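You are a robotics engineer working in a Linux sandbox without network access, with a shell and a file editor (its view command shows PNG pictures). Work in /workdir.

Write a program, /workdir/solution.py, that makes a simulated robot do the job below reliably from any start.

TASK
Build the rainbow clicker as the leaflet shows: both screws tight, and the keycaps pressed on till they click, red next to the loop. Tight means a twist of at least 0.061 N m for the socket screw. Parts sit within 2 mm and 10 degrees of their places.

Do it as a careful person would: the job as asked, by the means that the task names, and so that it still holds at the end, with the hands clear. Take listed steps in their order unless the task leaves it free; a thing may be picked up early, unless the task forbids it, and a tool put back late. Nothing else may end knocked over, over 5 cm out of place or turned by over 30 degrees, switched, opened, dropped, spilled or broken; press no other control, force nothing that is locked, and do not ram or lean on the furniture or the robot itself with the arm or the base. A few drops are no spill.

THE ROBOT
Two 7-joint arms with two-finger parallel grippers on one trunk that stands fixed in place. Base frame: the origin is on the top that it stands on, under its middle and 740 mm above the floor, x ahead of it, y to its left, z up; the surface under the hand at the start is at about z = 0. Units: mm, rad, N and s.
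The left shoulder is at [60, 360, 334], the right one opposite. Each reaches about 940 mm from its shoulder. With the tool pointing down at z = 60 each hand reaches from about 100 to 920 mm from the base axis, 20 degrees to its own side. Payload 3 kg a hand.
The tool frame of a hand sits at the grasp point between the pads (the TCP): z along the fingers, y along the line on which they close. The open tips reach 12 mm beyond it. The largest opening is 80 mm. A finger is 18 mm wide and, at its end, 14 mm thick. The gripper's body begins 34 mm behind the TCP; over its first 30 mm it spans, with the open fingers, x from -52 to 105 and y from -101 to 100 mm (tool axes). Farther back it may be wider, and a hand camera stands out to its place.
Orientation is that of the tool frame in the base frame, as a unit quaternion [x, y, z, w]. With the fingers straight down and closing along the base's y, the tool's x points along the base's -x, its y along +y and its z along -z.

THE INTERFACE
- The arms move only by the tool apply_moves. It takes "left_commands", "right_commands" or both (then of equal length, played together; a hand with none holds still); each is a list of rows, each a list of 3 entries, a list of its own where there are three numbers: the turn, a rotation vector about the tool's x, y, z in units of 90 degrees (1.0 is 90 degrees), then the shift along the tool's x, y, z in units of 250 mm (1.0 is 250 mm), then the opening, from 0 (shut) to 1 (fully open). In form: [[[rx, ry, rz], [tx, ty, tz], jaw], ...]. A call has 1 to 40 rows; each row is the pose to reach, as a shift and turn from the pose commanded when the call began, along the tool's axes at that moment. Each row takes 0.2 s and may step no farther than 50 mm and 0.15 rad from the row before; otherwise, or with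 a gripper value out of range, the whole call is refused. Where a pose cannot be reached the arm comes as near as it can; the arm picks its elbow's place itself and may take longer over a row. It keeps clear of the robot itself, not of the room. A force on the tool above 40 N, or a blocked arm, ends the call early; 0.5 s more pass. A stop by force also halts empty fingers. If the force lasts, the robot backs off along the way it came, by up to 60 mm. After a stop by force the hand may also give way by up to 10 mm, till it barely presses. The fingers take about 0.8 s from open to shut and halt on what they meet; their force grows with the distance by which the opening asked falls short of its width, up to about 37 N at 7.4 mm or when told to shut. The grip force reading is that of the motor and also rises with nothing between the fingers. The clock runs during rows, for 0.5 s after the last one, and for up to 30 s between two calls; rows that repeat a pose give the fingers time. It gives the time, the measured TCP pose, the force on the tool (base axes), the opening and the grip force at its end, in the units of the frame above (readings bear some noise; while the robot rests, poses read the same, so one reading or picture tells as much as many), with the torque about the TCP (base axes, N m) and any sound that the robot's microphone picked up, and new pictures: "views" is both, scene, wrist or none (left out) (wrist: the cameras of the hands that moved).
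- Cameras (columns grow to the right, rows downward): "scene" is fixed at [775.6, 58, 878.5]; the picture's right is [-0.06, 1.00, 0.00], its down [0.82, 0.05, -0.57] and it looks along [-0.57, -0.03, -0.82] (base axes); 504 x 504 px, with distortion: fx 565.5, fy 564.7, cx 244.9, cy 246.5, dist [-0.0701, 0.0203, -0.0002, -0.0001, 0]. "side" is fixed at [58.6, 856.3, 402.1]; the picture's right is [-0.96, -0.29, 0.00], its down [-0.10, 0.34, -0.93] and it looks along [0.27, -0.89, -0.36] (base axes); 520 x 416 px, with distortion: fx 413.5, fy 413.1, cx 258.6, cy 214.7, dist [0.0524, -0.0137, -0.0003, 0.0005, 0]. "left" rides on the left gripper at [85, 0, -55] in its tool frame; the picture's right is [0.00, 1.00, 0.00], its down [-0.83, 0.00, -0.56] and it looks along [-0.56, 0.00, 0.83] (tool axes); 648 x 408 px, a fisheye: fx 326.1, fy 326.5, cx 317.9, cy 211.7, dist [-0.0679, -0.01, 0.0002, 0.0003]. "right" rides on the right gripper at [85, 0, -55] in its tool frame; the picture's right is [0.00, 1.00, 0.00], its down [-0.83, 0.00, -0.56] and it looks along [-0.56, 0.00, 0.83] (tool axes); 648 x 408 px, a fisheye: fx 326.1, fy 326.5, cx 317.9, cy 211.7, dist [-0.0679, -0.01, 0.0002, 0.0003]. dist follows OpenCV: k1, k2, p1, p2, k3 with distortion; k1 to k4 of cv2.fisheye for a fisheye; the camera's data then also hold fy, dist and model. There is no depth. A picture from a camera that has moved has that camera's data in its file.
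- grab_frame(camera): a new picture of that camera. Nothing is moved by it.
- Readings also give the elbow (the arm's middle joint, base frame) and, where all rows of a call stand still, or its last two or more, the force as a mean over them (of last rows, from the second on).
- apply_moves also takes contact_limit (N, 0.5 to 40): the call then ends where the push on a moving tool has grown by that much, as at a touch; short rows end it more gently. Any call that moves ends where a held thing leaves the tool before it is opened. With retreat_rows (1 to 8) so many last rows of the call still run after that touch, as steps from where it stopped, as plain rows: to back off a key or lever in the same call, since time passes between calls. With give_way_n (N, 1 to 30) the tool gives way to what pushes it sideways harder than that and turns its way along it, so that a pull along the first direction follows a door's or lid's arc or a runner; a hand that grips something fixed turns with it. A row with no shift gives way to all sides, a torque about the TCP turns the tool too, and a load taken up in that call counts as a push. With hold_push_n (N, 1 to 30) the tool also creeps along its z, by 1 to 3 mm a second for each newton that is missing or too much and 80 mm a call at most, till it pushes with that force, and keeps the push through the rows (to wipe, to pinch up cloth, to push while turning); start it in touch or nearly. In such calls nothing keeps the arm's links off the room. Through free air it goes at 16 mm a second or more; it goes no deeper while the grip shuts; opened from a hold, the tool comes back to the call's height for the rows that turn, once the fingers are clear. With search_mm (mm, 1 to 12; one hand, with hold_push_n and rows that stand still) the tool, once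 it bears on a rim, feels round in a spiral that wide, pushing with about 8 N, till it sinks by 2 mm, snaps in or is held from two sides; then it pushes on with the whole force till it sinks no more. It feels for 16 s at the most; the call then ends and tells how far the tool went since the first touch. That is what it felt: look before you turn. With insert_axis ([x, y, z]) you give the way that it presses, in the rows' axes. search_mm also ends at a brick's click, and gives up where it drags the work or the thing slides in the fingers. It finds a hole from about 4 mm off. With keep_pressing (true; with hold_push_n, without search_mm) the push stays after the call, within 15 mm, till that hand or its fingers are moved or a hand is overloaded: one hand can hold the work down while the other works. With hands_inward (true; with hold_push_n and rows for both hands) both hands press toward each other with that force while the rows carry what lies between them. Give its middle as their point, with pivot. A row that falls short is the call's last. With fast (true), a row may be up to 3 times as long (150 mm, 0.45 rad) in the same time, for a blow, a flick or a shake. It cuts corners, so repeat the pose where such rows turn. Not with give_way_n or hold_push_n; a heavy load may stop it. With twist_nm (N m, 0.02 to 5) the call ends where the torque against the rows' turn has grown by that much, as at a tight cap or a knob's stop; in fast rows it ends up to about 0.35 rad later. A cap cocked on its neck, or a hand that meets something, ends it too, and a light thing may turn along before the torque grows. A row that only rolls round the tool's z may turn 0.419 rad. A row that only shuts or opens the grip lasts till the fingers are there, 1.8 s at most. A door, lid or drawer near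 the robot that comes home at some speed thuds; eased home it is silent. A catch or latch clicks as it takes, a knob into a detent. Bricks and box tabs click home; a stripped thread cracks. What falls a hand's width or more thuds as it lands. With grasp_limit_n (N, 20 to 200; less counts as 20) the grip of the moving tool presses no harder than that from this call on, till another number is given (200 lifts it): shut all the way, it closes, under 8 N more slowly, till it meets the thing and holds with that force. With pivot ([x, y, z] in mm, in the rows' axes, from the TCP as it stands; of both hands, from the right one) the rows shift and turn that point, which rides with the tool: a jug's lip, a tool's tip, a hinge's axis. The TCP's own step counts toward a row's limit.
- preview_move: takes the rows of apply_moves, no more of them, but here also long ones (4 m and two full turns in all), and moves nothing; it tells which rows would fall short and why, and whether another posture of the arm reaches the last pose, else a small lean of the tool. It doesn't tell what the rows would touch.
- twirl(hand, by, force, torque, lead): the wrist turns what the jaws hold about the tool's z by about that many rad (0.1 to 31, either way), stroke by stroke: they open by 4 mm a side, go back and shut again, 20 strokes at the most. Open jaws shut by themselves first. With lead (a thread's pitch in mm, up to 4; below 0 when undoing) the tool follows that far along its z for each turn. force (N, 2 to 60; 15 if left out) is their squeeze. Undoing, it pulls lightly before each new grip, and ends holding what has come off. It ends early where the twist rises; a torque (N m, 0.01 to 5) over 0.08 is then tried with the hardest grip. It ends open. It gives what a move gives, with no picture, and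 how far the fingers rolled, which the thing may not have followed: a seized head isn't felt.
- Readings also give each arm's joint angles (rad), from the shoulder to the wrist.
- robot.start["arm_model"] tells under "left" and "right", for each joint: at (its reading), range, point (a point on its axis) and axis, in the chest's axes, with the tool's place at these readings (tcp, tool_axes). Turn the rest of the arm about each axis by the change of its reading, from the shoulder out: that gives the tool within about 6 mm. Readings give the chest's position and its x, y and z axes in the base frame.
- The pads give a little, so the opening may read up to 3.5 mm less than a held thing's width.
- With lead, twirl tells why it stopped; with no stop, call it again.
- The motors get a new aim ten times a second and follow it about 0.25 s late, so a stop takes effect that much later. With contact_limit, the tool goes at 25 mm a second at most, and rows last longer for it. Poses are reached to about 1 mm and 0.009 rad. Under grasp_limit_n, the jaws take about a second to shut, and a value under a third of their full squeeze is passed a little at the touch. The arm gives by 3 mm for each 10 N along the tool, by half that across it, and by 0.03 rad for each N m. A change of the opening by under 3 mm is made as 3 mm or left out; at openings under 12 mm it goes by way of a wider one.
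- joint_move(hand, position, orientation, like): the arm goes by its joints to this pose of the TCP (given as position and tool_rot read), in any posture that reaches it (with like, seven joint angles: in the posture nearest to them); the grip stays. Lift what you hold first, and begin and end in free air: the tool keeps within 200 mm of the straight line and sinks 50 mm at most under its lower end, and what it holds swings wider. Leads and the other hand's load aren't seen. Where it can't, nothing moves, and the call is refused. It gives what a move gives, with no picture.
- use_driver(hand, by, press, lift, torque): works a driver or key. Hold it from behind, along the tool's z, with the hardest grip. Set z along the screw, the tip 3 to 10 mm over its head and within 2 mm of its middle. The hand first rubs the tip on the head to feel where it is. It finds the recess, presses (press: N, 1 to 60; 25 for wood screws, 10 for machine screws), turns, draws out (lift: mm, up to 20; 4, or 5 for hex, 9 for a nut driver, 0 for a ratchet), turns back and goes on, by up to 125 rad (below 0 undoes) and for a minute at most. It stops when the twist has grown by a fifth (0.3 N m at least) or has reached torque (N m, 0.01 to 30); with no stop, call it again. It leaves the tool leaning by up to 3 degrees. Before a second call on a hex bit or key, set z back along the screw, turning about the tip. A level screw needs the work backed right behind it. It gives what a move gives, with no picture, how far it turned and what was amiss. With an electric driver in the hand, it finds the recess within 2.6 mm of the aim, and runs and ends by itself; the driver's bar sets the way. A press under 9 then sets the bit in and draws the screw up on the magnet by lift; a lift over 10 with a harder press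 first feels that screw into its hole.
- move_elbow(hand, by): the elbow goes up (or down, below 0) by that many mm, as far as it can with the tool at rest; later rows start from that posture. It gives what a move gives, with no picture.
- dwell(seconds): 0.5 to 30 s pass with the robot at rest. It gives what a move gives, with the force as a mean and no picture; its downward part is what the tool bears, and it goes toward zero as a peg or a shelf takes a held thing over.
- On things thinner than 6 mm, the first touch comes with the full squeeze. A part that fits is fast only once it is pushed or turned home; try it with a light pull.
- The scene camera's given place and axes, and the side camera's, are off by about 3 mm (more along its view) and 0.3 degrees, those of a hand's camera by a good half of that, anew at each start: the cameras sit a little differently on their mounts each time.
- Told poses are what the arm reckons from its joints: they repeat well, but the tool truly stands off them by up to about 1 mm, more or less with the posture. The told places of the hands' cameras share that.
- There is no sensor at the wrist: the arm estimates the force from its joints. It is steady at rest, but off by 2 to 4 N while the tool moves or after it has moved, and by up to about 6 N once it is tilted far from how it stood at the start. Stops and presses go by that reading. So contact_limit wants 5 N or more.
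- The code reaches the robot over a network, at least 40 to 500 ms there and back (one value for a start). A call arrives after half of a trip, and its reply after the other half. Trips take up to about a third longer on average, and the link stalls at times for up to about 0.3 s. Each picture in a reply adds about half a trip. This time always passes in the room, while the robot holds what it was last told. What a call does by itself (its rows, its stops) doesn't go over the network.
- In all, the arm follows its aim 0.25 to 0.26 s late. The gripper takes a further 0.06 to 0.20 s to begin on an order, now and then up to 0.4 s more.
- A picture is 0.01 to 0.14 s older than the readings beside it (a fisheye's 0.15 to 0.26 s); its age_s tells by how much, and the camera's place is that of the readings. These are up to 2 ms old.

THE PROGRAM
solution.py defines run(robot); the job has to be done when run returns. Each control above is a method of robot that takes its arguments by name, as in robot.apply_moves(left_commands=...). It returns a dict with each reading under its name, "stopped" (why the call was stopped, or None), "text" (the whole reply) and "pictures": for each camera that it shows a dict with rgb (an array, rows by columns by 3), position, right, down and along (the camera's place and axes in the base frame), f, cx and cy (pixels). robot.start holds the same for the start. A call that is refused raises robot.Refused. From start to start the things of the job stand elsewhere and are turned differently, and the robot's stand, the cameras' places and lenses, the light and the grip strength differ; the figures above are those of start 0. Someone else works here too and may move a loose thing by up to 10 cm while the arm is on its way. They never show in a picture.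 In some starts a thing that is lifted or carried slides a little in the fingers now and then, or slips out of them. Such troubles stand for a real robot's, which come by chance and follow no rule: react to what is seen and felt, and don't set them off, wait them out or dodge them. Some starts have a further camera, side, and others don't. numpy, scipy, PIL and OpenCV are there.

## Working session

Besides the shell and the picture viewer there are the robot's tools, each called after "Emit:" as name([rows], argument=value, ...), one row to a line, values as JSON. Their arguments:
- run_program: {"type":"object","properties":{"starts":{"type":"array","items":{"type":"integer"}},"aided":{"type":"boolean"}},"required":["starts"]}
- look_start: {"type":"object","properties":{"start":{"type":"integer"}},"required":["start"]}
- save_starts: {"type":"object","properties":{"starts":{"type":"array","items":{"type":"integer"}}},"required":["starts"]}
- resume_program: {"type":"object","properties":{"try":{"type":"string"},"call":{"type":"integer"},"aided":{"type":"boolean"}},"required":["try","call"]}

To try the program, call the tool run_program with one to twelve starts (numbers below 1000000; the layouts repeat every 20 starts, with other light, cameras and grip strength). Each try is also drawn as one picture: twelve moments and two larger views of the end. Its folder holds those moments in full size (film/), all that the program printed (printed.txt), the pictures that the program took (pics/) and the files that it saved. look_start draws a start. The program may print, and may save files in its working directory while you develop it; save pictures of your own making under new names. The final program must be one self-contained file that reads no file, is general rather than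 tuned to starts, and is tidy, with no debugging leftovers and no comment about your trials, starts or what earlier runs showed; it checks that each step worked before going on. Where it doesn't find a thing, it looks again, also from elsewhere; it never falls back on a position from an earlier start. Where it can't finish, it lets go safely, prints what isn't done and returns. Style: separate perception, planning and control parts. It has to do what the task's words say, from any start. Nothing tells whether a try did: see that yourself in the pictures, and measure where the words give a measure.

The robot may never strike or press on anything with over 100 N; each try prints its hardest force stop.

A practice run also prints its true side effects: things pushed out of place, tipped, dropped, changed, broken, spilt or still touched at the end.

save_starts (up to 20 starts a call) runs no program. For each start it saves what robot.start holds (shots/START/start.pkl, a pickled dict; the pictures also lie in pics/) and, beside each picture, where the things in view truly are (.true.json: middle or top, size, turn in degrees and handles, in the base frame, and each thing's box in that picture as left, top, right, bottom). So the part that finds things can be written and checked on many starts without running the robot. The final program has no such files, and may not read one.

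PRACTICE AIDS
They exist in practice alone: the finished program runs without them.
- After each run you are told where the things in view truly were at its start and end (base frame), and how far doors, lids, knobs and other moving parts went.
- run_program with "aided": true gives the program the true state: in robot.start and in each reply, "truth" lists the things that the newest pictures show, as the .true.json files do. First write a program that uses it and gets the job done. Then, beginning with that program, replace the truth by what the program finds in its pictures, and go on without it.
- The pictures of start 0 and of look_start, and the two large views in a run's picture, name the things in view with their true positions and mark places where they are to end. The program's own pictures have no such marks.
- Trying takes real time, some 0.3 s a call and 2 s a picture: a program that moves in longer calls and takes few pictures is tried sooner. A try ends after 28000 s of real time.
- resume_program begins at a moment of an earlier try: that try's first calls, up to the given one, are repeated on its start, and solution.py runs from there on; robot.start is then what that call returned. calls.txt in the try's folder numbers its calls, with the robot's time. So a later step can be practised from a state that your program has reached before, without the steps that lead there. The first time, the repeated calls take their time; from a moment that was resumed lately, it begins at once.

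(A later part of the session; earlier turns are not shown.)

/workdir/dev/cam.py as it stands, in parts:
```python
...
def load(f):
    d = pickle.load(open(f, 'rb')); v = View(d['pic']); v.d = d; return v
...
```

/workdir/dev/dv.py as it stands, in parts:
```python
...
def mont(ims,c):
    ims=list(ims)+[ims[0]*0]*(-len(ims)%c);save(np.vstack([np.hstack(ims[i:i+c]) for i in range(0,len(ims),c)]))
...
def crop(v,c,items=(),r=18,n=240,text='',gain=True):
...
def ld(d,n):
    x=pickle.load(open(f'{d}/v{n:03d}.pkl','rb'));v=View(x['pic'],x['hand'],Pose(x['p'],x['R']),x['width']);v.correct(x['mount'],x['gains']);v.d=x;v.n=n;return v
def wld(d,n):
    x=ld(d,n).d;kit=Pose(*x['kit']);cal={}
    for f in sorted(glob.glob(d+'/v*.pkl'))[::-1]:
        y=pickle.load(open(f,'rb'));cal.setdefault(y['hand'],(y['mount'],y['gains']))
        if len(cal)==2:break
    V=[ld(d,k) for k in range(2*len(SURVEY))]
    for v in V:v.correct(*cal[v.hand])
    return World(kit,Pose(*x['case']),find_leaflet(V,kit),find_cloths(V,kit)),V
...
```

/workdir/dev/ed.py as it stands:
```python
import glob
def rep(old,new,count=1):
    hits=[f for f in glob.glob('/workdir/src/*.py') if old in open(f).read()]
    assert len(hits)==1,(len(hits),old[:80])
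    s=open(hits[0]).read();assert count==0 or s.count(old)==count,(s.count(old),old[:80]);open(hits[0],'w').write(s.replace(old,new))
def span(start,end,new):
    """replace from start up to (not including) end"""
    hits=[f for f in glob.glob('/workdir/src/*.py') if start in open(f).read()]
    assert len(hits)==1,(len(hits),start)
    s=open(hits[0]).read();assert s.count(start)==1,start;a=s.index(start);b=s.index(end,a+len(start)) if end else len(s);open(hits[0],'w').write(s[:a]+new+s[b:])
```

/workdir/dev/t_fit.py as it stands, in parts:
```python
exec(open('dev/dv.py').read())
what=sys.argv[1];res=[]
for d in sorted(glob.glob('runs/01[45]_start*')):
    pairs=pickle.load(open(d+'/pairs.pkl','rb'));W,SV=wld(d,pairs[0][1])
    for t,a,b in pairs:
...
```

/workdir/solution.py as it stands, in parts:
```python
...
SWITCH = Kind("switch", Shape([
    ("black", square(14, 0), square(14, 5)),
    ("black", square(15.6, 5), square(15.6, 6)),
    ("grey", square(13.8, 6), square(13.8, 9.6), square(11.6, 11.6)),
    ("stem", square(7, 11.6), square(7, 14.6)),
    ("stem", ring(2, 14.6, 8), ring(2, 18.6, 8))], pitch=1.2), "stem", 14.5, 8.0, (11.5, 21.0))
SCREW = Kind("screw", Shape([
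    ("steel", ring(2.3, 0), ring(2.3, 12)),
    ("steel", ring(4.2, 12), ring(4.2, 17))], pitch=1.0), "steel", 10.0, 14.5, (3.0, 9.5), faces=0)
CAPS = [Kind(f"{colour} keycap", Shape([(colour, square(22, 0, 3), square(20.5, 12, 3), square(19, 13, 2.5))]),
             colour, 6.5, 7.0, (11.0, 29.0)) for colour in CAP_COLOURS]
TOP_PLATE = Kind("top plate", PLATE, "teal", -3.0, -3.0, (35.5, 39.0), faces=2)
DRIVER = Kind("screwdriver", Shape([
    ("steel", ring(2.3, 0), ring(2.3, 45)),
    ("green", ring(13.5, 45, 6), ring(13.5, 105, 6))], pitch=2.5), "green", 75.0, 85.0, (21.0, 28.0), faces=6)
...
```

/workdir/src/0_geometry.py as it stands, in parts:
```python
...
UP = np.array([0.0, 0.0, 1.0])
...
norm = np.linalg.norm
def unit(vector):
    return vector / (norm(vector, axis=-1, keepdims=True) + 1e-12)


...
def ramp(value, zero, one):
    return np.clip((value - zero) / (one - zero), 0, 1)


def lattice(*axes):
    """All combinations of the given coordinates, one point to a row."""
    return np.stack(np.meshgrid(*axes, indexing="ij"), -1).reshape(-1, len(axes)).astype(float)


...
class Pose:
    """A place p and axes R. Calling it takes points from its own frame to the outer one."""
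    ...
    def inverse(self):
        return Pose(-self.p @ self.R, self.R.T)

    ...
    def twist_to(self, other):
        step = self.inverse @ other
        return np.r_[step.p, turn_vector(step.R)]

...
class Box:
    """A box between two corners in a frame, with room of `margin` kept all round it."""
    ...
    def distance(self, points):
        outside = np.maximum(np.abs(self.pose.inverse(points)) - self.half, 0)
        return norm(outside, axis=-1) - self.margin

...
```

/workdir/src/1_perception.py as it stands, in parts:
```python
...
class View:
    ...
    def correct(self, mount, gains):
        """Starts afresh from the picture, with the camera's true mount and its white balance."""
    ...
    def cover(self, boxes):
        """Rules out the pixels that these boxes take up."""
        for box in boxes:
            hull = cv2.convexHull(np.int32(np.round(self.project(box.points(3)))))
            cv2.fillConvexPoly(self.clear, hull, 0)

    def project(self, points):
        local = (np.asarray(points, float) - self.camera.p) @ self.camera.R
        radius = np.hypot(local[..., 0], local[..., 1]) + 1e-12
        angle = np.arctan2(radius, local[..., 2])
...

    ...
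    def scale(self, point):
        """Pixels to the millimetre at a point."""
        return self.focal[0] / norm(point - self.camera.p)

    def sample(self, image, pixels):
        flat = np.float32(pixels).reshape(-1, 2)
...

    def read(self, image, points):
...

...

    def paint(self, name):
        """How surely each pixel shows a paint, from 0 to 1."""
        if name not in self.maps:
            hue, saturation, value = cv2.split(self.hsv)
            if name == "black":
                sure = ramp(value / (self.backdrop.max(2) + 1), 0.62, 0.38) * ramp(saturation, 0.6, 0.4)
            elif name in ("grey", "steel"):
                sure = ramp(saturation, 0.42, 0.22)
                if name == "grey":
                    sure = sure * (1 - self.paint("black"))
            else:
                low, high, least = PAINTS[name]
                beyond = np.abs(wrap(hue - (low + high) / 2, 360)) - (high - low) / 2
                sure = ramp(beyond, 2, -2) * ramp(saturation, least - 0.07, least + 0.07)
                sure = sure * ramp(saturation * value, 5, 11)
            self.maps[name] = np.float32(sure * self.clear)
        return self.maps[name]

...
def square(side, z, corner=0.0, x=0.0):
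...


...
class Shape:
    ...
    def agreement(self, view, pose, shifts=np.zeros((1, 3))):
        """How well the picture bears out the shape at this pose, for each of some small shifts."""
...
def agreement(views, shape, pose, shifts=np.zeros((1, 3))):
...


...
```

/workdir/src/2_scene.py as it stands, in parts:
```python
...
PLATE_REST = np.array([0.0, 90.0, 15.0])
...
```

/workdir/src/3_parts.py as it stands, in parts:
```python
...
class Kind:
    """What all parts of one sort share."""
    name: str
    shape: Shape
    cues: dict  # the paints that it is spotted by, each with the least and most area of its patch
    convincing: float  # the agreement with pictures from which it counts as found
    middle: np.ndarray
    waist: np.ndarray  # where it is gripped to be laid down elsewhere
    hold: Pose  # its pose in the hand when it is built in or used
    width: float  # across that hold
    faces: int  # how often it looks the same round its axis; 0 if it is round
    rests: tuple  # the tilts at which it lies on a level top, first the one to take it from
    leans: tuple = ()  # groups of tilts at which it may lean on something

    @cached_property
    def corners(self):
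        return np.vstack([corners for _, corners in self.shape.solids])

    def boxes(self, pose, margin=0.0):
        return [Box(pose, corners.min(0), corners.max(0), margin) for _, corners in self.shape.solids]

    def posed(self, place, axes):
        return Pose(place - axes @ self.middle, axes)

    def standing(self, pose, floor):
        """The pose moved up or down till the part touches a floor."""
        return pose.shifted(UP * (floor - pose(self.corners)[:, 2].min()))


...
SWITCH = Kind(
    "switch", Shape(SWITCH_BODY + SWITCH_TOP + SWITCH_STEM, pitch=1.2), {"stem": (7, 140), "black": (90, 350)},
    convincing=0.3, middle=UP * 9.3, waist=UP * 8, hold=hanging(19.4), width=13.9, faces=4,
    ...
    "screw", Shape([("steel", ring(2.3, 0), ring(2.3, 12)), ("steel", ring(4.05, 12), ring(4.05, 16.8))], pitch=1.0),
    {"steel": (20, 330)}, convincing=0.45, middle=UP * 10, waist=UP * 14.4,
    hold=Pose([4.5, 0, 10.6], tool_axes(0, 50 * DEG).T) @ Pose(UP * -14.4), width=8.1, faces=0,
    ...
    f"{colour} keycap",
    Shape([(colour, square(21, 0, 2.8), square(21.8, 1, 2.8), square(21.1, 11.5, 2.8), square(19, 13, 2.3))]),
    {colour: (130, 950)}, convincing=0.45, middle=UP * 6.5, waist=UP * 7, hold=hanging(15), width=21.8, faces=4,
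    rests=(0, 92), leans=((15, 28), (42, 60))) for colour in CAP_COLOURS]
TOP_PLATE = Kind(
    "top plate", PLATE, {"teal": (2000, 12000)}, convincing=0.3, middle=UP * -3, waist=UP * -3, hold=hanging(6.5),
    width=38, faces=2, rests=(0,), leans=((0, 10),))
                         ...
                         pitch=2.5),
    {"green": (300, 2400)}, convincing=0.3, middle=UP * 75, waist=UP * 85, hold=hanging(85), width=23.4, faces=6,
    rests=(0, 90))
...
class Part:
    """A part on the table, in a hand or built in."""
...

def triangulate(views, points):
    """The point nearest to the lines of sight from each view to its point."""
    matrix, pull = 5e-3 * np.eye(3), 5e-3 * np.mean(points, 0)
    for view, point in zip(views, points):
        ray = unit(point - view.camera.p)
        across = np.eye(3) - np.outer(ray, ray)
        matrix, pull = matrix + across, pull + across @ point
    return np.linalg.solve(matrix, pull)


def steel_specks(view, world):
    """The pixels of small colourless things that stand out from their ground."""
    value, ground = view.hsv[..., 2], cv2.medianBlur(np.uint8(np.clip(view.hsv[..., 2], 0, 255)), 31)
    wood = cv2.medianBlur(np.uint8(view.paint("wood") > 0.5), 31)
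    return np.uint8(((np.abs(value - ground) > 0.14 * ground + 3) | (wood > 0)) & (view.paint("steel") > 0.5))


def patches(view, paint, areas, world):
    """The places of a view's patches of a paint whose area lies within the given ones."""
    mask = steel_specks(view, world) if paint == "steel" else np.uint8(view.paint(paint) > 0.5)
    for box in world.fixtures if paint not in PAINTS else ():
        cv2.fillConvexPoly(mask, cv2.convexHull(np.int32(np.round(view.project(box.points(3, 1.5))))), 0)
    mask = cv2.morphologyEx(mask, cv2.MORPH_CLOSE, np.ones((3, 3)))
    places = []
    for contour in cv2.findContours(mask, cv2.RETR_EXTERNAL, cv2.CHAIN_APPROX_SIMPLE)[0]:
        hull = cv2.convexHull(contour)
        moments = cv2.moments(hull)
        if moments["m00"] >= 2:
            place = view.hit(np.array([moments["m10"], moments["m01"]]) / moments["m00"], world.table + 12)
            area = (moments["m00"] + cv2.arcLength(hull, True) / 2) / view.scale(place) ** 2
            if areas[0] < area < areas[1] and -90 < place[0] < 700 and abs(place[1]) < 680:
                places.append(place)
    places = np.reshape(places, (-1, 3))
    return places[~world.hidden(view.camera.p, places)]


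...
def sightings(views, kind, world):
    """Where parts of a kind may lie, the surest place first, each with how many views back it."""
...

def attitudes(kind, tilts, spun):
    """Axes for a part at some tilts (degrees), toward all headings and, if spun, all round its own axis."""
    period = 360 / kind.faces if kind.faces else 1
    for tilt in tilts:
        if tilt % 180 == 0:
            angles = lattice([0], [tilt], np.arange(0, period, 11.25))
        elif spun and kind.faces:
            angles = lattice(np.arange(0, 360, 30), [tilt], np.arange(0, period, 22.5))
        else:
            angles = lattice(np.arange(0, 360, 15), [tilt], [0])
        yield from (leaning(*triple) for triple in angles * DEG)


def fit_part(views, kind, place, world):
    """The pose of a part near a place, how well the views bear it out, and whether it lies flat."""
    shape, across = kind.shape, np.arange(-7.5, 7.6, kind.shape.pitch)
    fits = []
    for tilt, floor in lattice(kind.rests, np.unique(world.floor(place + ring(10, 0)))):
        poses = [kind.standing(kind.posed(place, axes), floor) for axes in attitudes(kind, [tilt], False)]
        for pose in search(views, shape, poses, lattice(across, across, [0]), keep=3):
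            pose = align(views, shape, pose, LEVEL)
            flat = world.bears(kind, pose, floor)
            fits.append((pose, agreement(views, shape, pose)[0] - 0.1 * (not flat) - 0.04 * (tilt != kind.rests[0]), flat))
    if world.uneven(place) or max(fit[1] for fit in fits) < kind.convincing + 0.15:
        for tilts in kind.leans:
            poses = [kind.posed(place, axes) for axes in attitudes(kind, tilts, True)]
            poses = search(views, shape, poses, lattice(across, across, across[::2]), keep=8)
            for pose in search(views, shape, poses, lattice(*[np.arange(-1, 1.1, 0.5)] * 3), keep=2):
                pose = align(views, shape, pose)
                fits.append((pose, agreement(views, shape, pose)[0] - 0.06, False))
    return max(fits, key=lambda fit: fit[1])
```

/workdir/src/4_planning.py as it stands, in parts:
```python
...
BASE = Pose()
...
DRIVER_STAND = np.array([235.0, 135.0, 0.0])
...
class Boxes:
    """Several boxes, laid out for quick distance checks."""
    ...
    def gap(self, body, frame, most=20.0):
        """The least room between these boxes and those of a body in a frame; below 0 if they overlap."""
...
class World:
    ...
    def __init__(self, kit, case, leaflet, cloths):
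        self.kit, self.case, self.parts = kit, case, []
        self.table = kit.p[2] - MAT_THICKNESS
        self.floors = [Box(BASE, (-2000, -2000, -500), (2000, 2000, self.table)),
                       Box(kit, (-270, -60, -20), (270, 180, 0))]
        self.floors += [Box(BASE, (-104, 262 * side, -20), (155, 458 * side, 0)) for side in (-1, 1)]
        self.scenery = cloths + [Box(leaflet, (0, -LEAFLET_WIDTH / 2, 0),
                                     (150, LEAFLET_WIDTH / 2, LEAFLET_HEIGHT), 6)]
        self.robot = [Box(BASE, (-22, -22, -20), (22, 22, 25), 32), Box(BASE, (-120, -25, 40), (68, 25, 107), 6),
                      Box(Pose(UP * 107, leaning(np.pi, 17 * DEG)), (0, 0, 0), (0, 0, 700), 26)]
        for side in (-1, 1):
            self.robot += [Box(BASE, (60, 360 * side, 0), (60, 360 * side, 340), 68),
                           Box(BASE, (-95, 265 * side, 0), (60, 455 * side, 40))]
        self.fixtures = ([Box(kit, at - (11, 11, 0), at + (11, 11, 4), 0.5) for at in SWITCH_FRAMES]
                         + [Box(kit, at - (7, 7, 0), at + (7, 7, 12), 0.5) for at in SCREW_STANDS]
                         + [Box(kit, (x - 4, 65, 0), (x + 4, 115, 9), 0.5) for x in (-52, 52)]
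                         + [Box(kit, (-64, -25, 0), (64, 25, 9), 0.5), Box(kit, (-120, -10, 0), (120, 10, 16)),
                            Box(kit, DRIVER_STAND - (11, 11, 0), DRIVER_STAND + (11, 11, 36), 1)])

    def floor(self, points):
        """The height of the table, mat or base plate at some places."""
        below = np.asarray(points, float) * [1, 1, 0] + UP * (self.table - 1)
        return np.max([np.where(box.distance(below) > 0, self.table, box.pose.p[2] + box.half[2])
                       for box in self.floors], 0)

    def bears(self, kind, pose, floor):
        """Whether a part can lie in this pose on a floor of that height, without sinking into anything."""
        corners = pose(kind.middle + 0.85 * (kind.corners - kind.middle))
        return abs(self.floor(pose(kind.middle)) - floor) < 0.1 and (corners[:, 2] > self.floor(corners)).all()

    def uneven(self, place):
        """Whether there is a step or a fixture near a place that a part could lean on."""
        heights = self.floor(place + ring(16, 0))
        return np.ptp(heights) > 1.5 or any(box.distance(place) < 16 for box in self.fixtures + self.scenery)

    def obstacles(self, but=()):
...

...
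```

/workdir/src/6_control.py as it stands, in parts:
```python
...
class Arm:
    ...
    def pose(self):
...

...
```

View /workdir/pics/a.png

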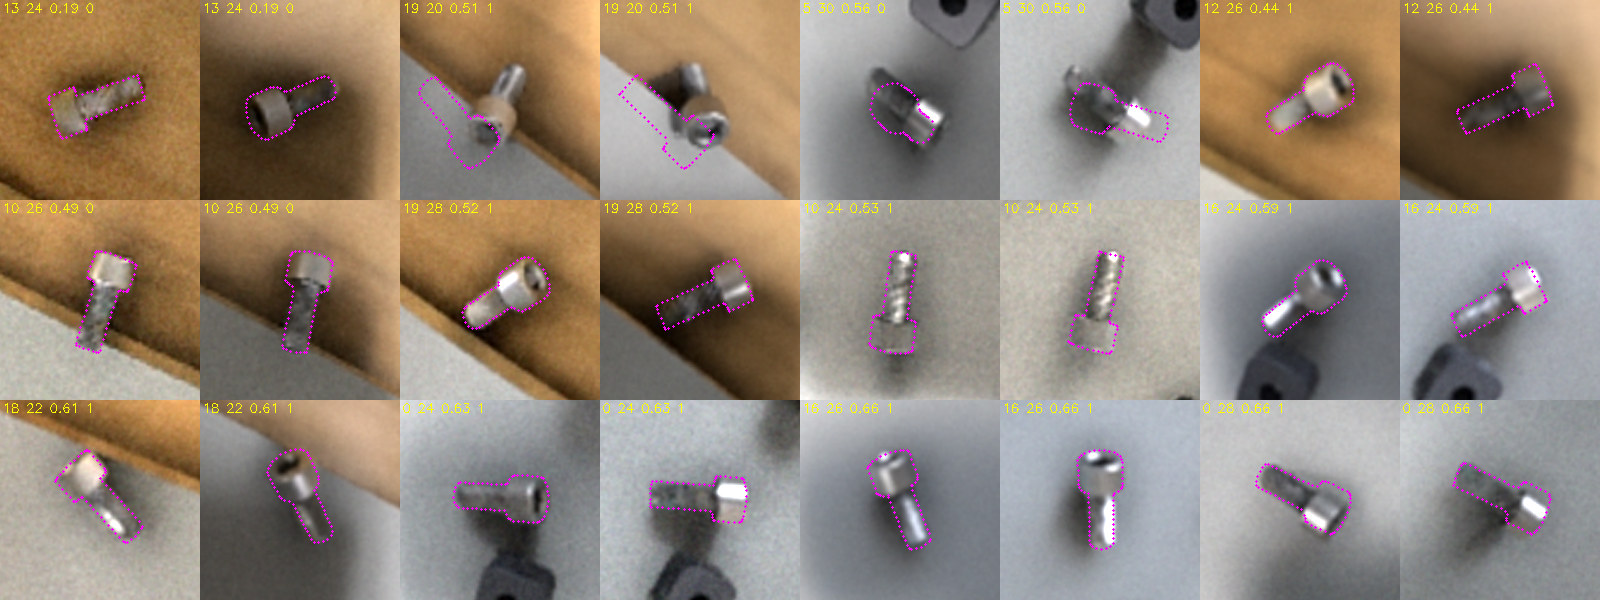

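View /workdir/pics/b.png

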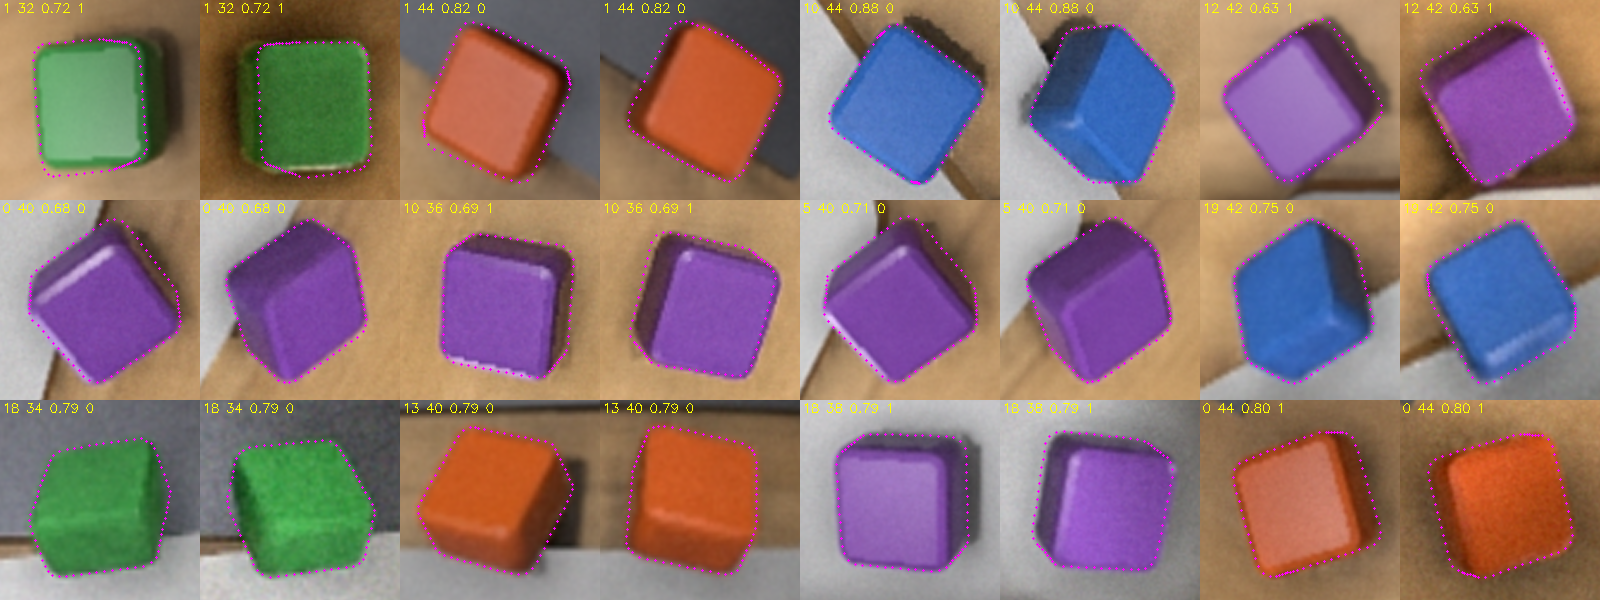

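```bash
cd /workdir && cat > /tmp/e.py <<'E'
exec(open('dev/ed.py').read())
rep('''            elif name in ("grey", "steel"):
                sure = ramp(saturation, 0.42, 0.22)
                if name == "grey":
                    sure = sure * (1 - self.paint("black"))
''','''            elif name == "grey":
                sure = ramp(saturation, 0.42, 0.22) * (1 - self.paint("black"))
            elif name == "steel":
                ground = np.float32(cv2.medianBlur(np.uint8(np.clip(self.smooth, 0, 255)), 45))
                _, ground_saturation, ground_value = cv2.split(cv2.cvtColor(ground, cv2.COLOR_RGB2HSV))
                contrast = ramp(np.abs(value - ground_value) / (ground_value + 20), 0.05, 0.2)
                paler = ramp(ground_saturation - saturation, 0.04, 0.16)
                sure = 0.4 + 0.45 * np.maximum(contrast * ramp(saturation, 0.42, 0.22), paler)
''')
span('def steel_specks','def patches','')
rep('''    mask = steel_specks(view, world) if paint == "steel" else np.uint8(view.paint(paint) > 0.5)
''','''    mask = np.uint8(view.paint(paint) > (0.68 if paint == "steel" else 0.5))
''')
rep("square(19, 13, 2.3))]),","square(19, 13, 2.3))],\n          [square(20.2, 12.4, 2.5)]),")
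rep('''                fits.append((pose, agreement(views, shape, pose)[0] - 0.06, False))''',
'''                doubt = 0.06 if world.props(kind, pose) else 0.2
                fits.append((pose, agreement(views, shape, pose)[0] - doubt, False))''')
rep('''            fits.append((pose, agreement(views, shape, pose)[0] - 0.1 * (not flat) - 0.04 * (tilt != kind.rests[0]), flat))''',
'''            doubt = 0.1 * (not flat) + 0.04 * (tilt != kind.rests[0])
            fits.append((pose, agreement(views, shape, pose)[0] - doubt, flat))''')
rep('''    def uneven(self, place):''','''    def props(self, kind, pose):
        """Whether a part in this pose touches two things that could hold it up."""
        others = [part for part in self.parts if part.kind is kind and norm(part.place - pose(kind.middle)) < 8]
        body = Boxes(kind.boxes(BASE))
        near = [box for box in self.floors + self.obstacles(others) if box.distance(pose(kind.corners)).min() < 20]
        return sum(Boxes([box]).gap(body, pose) < 1.5 for box in near) >= 2

    def uneven(self, place):''')
rep('convincing=0.45, middle=UP * 10','convincing=0.25, middle=UP * 10')
E
python /tmp/e.py && (python dev/t_fit.py cap; cp pics/a.png pics/b.png) && python dev/t_fit.py switch && python dev/t_fit.py screw
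```

```text
0 40 purple keycap s0.70 e[-0.77  0.34 -1.45] tilt 19/23 yaw 4 n1 0.7s
1 44 orange keycap s0.81 e[0.1  0.19 2.59] tilt 7/0 yaw -1 n1 0.6s
10 44 blue keycap s0.85 e[-0.97 -0.54  0.68] tilt 28/30 yaw 4 n1 0.7s
19 34 green keycap s0.79 e[-0.37  0.07  0.11] tilt 28/22 yaw 3 n1 0.6s
51 [-0.3  -0.21 -0.19 -0.15  0.64  0.69  0.69  0.7   0.71  0.75  0.79  0.79  0.8   0.81  0.81  0.83  0.83  0.83  0.83  0.83  0.83  0.84  0.84  0.84  0.84  0.84  0.85  0.86
  0.86  0.86  0.86  0.86  0.87  0.87  0.87  0.87  0.87  0.87  0.87  0.88  0.89  0.89  0.9   0.9   0.91  0.92  0.92  0.92  0.92  0.93  0.95]
53 [0.02 0.03 0.37 0.41 0.46 0.53 0.54 0.54 0.57 0.57 0.57 0.58 0.58 0.59 0.6  0.61 0.61 0.61 0.62 0.63 0.63 0.64 0.64 0.64 0.65 0.65 0.65 0.66 0.66 0.66 0.67 0.67 0.68
 0.7  0.7  0.71 0.71 0.71 0.71 0.72 0.72 0.72 0.72 0.74 0.74 0.74 0.74 0.75 0.75 0.77 0.8  0.8  0.81]
16 24 screw s0.31 e[ 3.18 -4.5  -2.68] tilt 37/80 yaw 0 n15 0.9s
16 26 screw s0.36 e[ 1.52 -5.8  -3.7 ] tilt 37/80 yaw 0 n13 0.9s
0 24 screw s0.36 e[ 1.39 -3.36  1.84] tilt 139/80 yaw 0 n17 0.8s
10 24 screw s0.20 e[-1.01  0.69 -4.79] tilt 132/80 yaw 0 n15 0.8s
10 26 screw s0.39 e[ 0.28 -0.53  0.47] tilt 106/116 yaw 0 n17 0.9s
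13 26 NOT SPOTTED
19 20 NOT SPOTTED
5 30 screw s0.35 e[-1.24 -2.34 -7.03] tilt 140/80 yaw 0 n25 1.0s
18 [-1.   -1.   -0.8  -0.69 -0.65 -0.64 -0.64 -0.61  0.36  0.39  0.42  0.44  0.45  0.48  0.5   0.5   0.52  0.55]
```

```bash
cd /workdir && cat > /tmp/e.py <<'E'
exec(open('dev/ed.py').read())
rep('''        return sum(Boxes([box]).gap(body, pose) < 1.5 for box in near) >= 2''','''        return sum(Boxes([box]).gap(body, pose) < 1.5 for box in near) >= 2 and not self.swallows(kind, pose)''')
span('    def bears(','    def props(','''    def swallows(self, kind, pose):
        corners = pose(kind.middle + 0.85 * (kind.corners - kind.middle))
        return (corners[:, 2] < self.floor(corners) - 0.5).any()

    def bears(self, kind, pose, floor):
        """Whether a part can lie in this pose on a floor of that height."""
        return abs(self.floor(pose(kind.middle)) - floor) < 0.1 and not self.swallows(kind, pose)

''')
E
python /tmp/e.py; cat > /tmp/t.py <<'E'
exec(open('dev/dv.py').read())
D=[]
for d in sorted(glob.glob('runs/01[45]_start*')):
    pairs=pickle.load(open(d+'/pairs.pkl','rb'));W,SV=wld(d,pairs[0][1])
    for t,a,b in pairs:
        if 'screw' in t['name']: D.append((d[14:],a,W,[ld(d,a),ld(d,b)],np.array(t['centre']),t))
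def band(v,k=21):
    g=v.smooth; m=np.float32(cv2.medianBlur(np.uint8(np.clip(g,0,255)),k))
    r=(g-m)/(m.mean(2,keepdims=True)+25); r=r-cv2.GaussianBlur(r,(0,0),2.0)
    e=np.sqrt(cv2.GaussianBlur((r**2).sum(2),(0,0),1.3)); return e
ims=[]
for n,a,W,V,c,t in D:
    for v in V:
        ims.append(crop(v,c,r=30,n=130)); e=band(v); o=v.rgb; v.rgb=np.repeat(e[...,None],3,2)*2500; ims.append(crop(v,c,r=30,n=130,gain=False)); v.rgb=o
mont(ims,12)
E
python /tmp/t.py
```

```text
(no output)
```

View /workdir/pics/a.png

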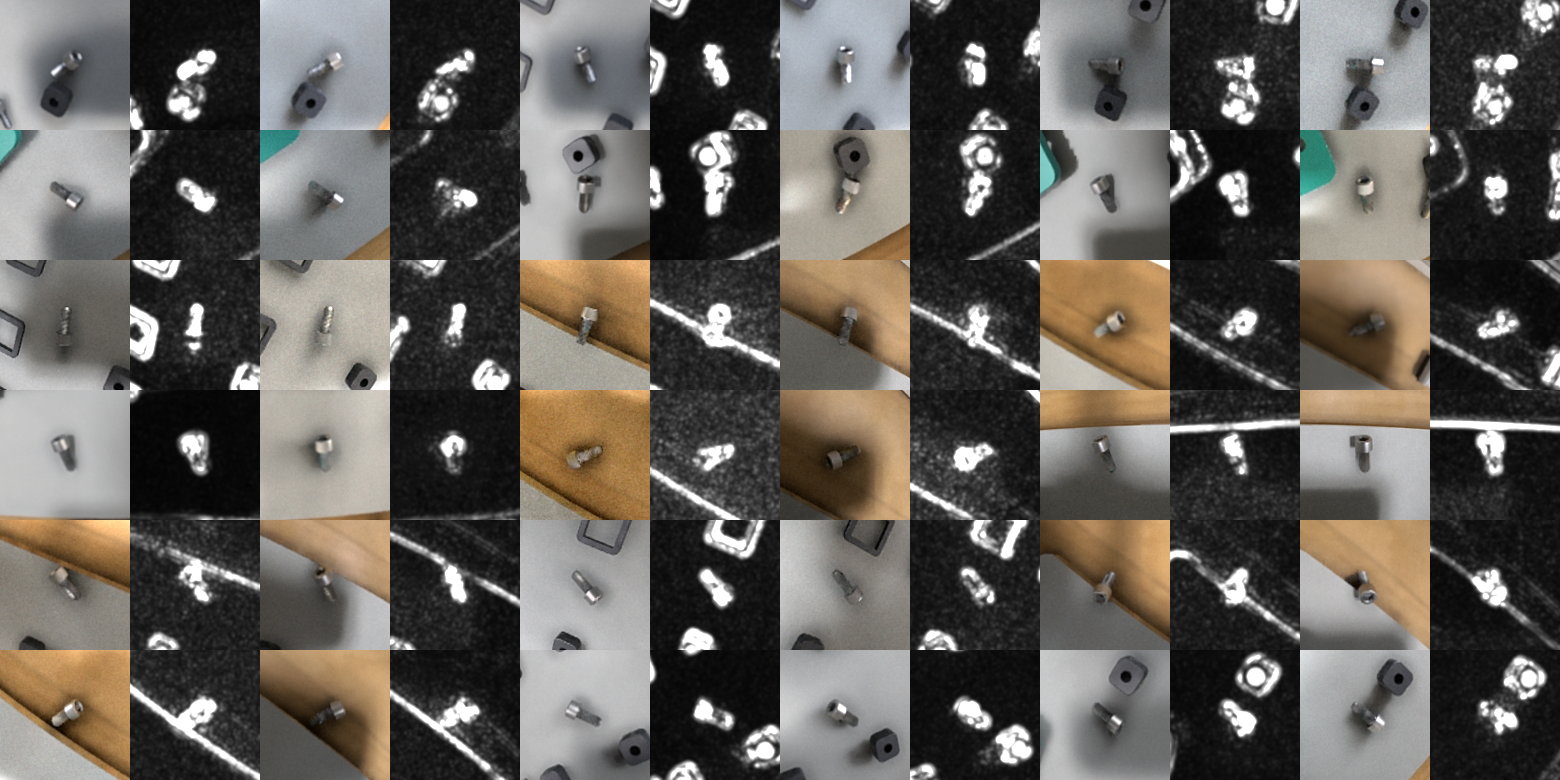

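```bash
cd /workdir && cat > /tmp/e.py <<'E'
exec(open('dev/ed.py').read())
span('''                ground = np.float32(cv2.medianBlur(np.uint8(np.clip(self.smooth''','''            else:
                low, high, least''','''                sure = 0.35 + 0.45 * self.glitter()
''')
rep('''    def paint(self, name):''','''    def glitter(self):
        """How surely each pixel lies in fine detail that is more than grain and runs more than one way."""
        light = cv2.GaussianBlur(self.smooth, (0, 0), 2)
        detail = (self.smooth - light) / (light.mean(2, keepdims=True) + 25)
        dx, dy = cv2.Sobel(detail, -1, 1, 0) / 8, cv2.Sobel(detail, -1, 0, 1) / 8
        xx, yy, xy = (cv2.GaussianBlur((a * b).sum(2), (0, 0), 2) for a, b in ((dx, dx), (dy, dy), (dx, dy)))
        weakest = np.sqrt(np.maximum(0, 0.47 * (xx + yy) - np.hypot((xx - yy) / 2, xy)))
        grain = np.median(weakest[self.clear > 0]) + 0.001
        return ramp(weakest, 1.1 * grain, 2.8 * grain)

    def paint(self, name):''')
E
python /tmp/e.py; python dev/t_fit.py screw; cp pics/a.png pics/b.png; cat > /tmp/t.py <<'E'
exec(open('dev/dv.py').read())
ims=[]
for d,ns in (('runs/015_start0',(0,3,10)),('runs/015_start10',(0,3,14)),('runs/015_start19',(0,3,20))):
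    W,SV=wld(d,20)
    for n in ns:
        v=SV[n] if n<8 else ld(d,n)
        im=v.rgb.copy(); m=v.paint('steel')>0.68; im[m]=im[m]*.5+[127,0,127]; ims.append(im[:,60:590])
mont(ims,3)
E
python /tmp/t.py
```

```text
19 20 screw s0.46 e[-1.69  0.4  -1.34] tilt 22/38 yaw 0 n7 1.1s
18 [-0.54  0.3   0.37  0.39  0.4   0.42  0.42  0.44  0.44  0.46  0.46  0.47  0.49  0.51  0.52  0.54  0.55  0.58]
```

View /workdir/pics/a.png

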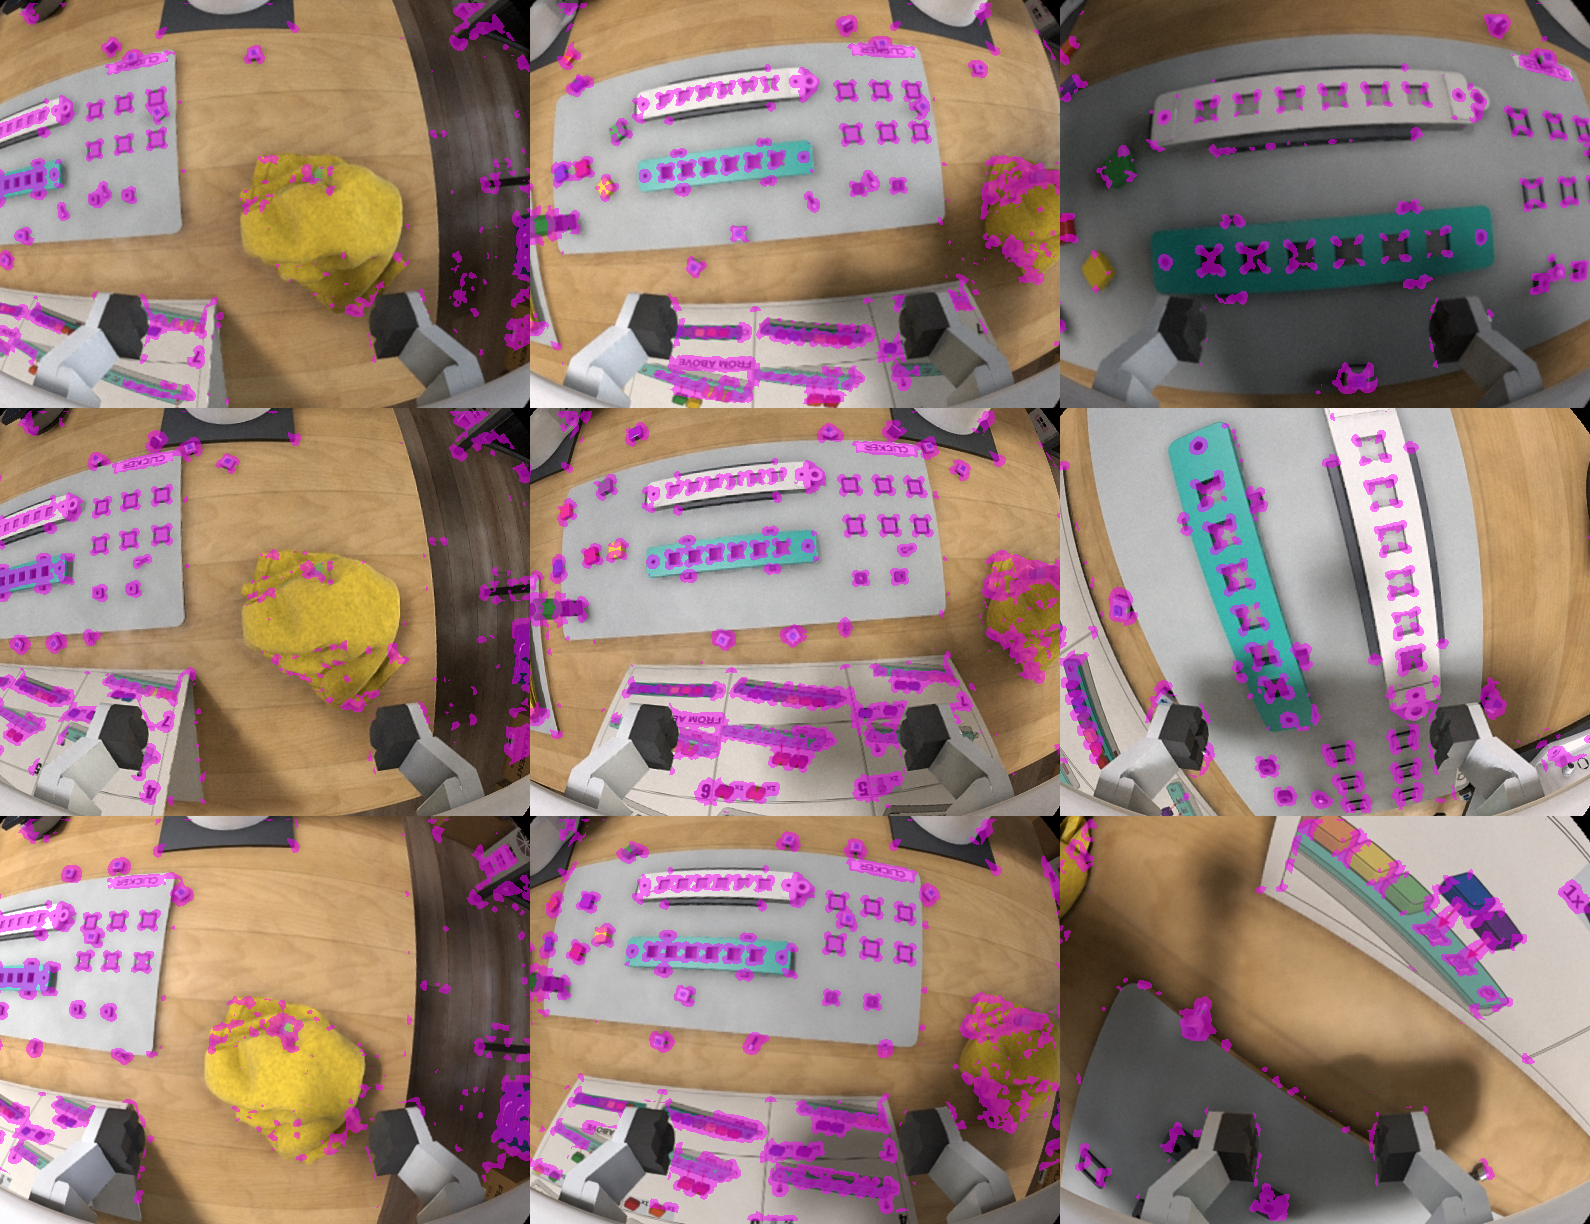

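```bash
cd /workdir && cat > /tmp/e.py <<'E'
exec(open('dev/ed.py').read())
span('def triangulate','def attitudes','''def sightings(views, kind, world, low=(-90, -680), high=(700, 680), but=()):
    """Where between two corners of the table the views show something like the part, the surest first."""
    paint, heights, size = kind.cue
    xs, ys = (np.arange(a, b, 2.0) for a, b in zip(low, high))
    ground = lattice(xs, ys, [0])
    ground[:, 2] = world.floor(ground, world.floors + world.slabs(but))
    points = ground + np.array(heights)[:, None, None] * UP
    blinds = world.scenery + world.robot + (world.fixtures if paint == "steel" else [])
    for part in world.parts:
        if part not in but and part.held is None and (part.seat or part.kind in world.lookalikes(kind)):
            blinds += [box for box, (own, _) in zip(part.kind.boxes(part.pose, 1), part.kind.shape.solids)
                       if own != "teal" or paint == "steel"]
    total = weight = 0.0
    for view in views:
        pixels, open_view = view.project(points), view.uncovered(blinds)
        nearness = np.float32(view.scale(ground) ** 0.5)
        total += nearness * view.sample(view.paint(paint) * open_view, pixels)
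        weight += nearness * view.sample(np.float32(open_view), pixels)
    sure = (total / (weight + 0.1 * len(views) ** 0.5)).reshape(len(heights), len(xs), len(ys))
    sure = np.array([cv2.GaussianBlur(layer, (0, 0), size / 8) for layer in sure])
    level, sure = sure.argmax(0), sure.max(0)
    sure = sure - cv2.morphologyEx(sure, cv2.MORPH_OPEN, np.ones((size // 2 + 9,) * 2))
    peaks = np.argwhere((sure >= cv2.dilate(sure, np.ones((13, 13)))) & (sure > 0.2))
    found = [(points[level[i, j], i * len(ys) + j], sure[i, j]) for i, j in peaks]
    return sorted(found, key=lambda entry: -entry[1])


''')
rep('''        for box in boxes:
            hull = cv2.convexHull(np.int32(np.round(self.project(box.points(3)))))
            cv2.fillConvexPoly(self.clear, hull, 0)
''','''        self.clear = self.uncovered(boxes)

    def uncovered(self, boxes):
        """The clear pixels that these boxes do not take up."""
        mask = self.clear.copy()
        for box in boxes:
            points = box.points(3 if box.half.max() < 30 else 9, box.margin)
            points = points[unit(points - self.camera.p) @ self.camera.R[:, 2] > 0.1]
            if len(points):
                cv2.fillConvexPoly(mask, cv2.convexHull(np.int32(np.round(self.project(points)))), 0)
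        return mask
''')
rep("return self.focal[0] / norm(point - self.camera.p)","return self.focal[0] / norm(point - self.camera.p, axis=-1)")
rep("    cues: dict  # the paints that it is spotted by, each with the least and most area of its patch","    cue: tuple  # the paint that it is spotted by, the heights at which that may lie, and its size")
rep('{"stem": (7, 140), "black": (90, 350)}','("stem", (4, 9, 14), 7)')
rep('{"steel": (20, 330)}','("steel", (4,), 12)')
rep('{colour: (130, 950)}','(colour, (8,), 22)')
rep('{"teal": (2000, 12000)}','("teal", (6, 15), 38)')
rep('{"green": (300, 2400)}','("green", (12,), 24)')
span('    def floor(self','    def swallows','''    def floor(self, points, boxes=None):
        """The height of the table, mat or base plate (or else of the given boxes) at some places."""
        height = np.full(np.shape(points)[:-1], self.table)
        for box in (boxes or self.floors)[1:]:
            over = (np.abs(box.pose.inverse(points))[..., :2] < box.half[:2]).all(-1)
            height = np.where(over, np.maximum(height, box.pose.p[2] + box.half[2]), height)
        return height

    def slabs(self, but=()):
        """The case and the top plate, on which a part may come to lie."""
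        plates = [part for part in self.parts if part.kind is TOP_PLATE and part.held is None and part not in but]
        return [Box(self.case, (-104, -19, -16), (104, 19, 0), 0.5)] + [TOP_PLATE.boxes(p.pose)[0] for p in plates]

    @staticmethod
    def lookalikes(kind):
        """The kinds that could be taken for this one from afar."""
        if kind is SCREW:
            return [SWITCH, TOP_PLATE, DRIVER, *CAPS]
        return {SWITCH: [CAPS[4]], CAPS[3]: [DRIVER], DRIVER: [CAPS[3]]}.get(kind, [])

''')
rep('''                         + [Box(kit, (-64, -25, 0)''','''                         + [Box(kit, (-255, -58, -1), (-165, -38, 0)), Box(kit, (-64, -25, 0)''')
E
python /tmp/e.py; cat > dev/t_census.py <<'E'
exec(open('dev/dv.py').read())
import json
for d in sys.argv[1:] or sorted(glob.glob('runs/01[45]_start*')):
    pairs=pickle.load(open(d+'/pairs.pkl','rb'));n0=pairs[0][1];W,V=wld(d,n0)
    cal={v.hand:(v.told.twist_to(v.camera),v.rgb.sum((0,1))/v.picture['rgb'].sum((0,1))) for v in V}
    for k in range(8,n0): v=ld(d,k);v.correct(*cal[v.hand]);V.append(v)
    T=[p[0] for p in pairs];W.parts=[Part(TOP_PLATE,W.kit@Pose(PLATE_REST)),Part(DRIVER,W.kit@Pose(DRIVER_STAND))]
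    t0=time.time();out=[]
    for kind,n,nm in [(c,1,'keycap') for c in CAPS]+[(SWITCH,6,'key switch'),(SCREW,2,'socket screw')]:
        S=sightings(V,kind,W)
        W.parts+=[Part(kind,kind.standing(Pose(p),W.floor(p))) for p,s in S[:n]]
        o=[]
        for p,s in S[:n+3]:
            e=min(norm((p-t['centre'])[:2]) for t in T if t['name']==nm); o.append(f'{s:.2f}'+(f'/{e:.0f}' if e<12 else f'X{W.kit.inverse(p)[:2].round()}'))
        out.append(kind.name[:3]+':'+' '.join(o))
    print(d[14:],f'{time.time()-t0:.0f}s',' | '.join(out))
E
python dev/t_census.py
```

```text
16 4s red:0.91/1 | ora:0.91/1 | yel:0.92/0 | gre:0.90/1 | blu:0.91/1 0.24X[ 20. 172.] 0.23X[-610.  125.] 0.22X[-153.   42.] | pur:0.91/1 | swi:0.82/1 0.77/0 0.67/1 0.47/1 0.46/1 0.31X[-296.  -41.] 0.21X[-630.  121.] | scr:0.56X[-149.   28.] 0.46X[181.  72.] 0.43X[-280.  -35.] 0.42/5 0.40/5
0 5s red:0.92/1 | ora:0.88/1 | yel:0.93/0 | gre:0.92/1 | blu:0.90/0 0.22X[-15. 172.] 0.20X[-620.  120.] | pur:0.88/0 | swi:0.77/1 0.65/0 0.63/0 0.59/2 0.42/1 | scr:0.59X[-248.   48.] 0.43X[225.  71.] 0.42X[ 45. 217.] 0.41/4 0.40/6
1 5s red:0.90/1 | ora:0.82/3 | yel:0.91/1 | gre:0.82/1 | blu:0.90/0 0.43X[-665.  283.] 0.23X[-139.   57.] 0.23X[-704.  257.] | pur:0.88/1 | swi:0.80/0 0.77/1 0.71/0 0.71/1 0.68/1 0.37X[-691.  267.] 0.35X[-644.  258.] 0.35X[-644.  288.] 0.26X[-643.  206.] | scr:0.56X[-222.   -5.] 0.54X[-472.  417.] 0.51X[  29. -172.] 0.50X[-225.  -31.] 0.49X[228.  50.]
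10 5s red:0.92/0 | ora:0.86/2 | yel:0.92/1 0.23X[722. 134.] | gre:0.92/2 | blu:0.88/2 | pur:0.87/2 | swi:0.62/4 0.53/1 0.50/0 0.44/1 0.43/1 0.25X[272.  60.] 0.23X[-613.  160.] 0.22X[265.  74.] | scr:0.56X[-69. 205.] 0.53X[-261.  -52.] 0.46X[183.  72.] 0.46X[ 15. 206.] 0.43X[-280.  -71.]
12 5s red:0.89/2 0.24X[663. 234.] | ora:0.89/2 0.23X[668. 400.] | yel:0.89/1 | gre:0.89X[178. -60.] | blu:0.89/0 0.21X[139. 103.] | pur:0.87/1 0.24X[754. 273.] | swi:0.70/2 0.65/0 0.61/0 0.58/1 0.48/1 0.31/2 0.23X[268.  76.] | scr:0.53X[-214.   22.] 0.52X[-225.   -8.] 0.51X[-213.   50.] 0.46X[-250.  -61.] 0.46X[182.  70.]
13 5s red:0.89/1 0.38X[-836. -243.] 0.22X[-716. -164.] | ora:0.92/4 | yel:0.91/0 | gre:0.87/1 | blu:0.89/1 0.39X[-839.  317.] 0.36X[-787.  301.] 0.35X[-773.  295.] | pur:0.87X[200.  25.] | swi:0.77/1 0.70/1 0.68/2 0.65/1 0.58/0 0.58/1 0.36X[-729.  292.] 0.34X[-742.  262.] 0.30X[-790.  267.] | scr:0.49X[227.  71.] 0.48X[183.  72.] 0.47X[202.  41.] 0.44X[-272.   14.] 0.40X[381.  80.]
18 5s red:0.90/0 0.28X[-782. -188.] | ora:0.90/0 | yel:0.92/1 0.39X[-396.  101.] | gre:0.84/3 | blu:0.87/1 0.27X[-705.  302.] 0.25X[-684.  330.] 0.24X[-727.  341.] | pur:0.90/1 | swi:0.80/1 0.74/0 0.68/1 0.67/1 0.59X[-214. -186.] 0.58/1 0.24X[-687.  306.] | scr:0.54X[234. -68.] 0.42/5 0.39/4 0.38X[-182.    6.] 0.38X[324. -81.]
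19 4s red:0.92/1 0.29X[-603. -247.] | ora:0.91/1 0.54X[577. 487.] 0.26X[-649.  341.] 0.20X[-689.  340.] | yel:0.92/1 | gre:0.89/1 | blu:0.83/2 0.45X[-686.  300.] 0.25X[-172.   33.] 0.22X[-680.  226.] | pur:0.91/1 0.30X[676. 312.] 0.22X[681. 240.] | swi:0.81/1 0.80/0 0.73/1 0.72/1 0.68/0 0.60/1 0.53X[-684.  274.] 0.38X[-661.  282.] 0.31X[269.  80.] | scr:0.58X[-181.  -62.] 0.51X[-171.   19.] 0.50X[-176.   47.] 0.45X[179.  76.] 0.43X[-126.    5.]
5 4s red:0.91/1 0.20X[713. 197.] | ora:0.91/0 | yel:0.91/2 | gre:0.91/1 | blu:0.88X[290.  59.] 0.22X[-63. 141.] 0.22X[ -19. -329.] 0.21X[ -43. -334.] | pur:0.86/2 | swi:0.74/1 0.60X[-664.  285.] 0.60/2 0.56X[-659.  241.] 0.56/1 0.53X[-652.  214.] 0.46/1 0.34X[-653.  194.] 0.25X[  -7. -313.] | scr:0.54X[182.  71.] 0.50X[-59. 118.] 0.46X[-612.  337.] 0.40/5 0.39/4
```

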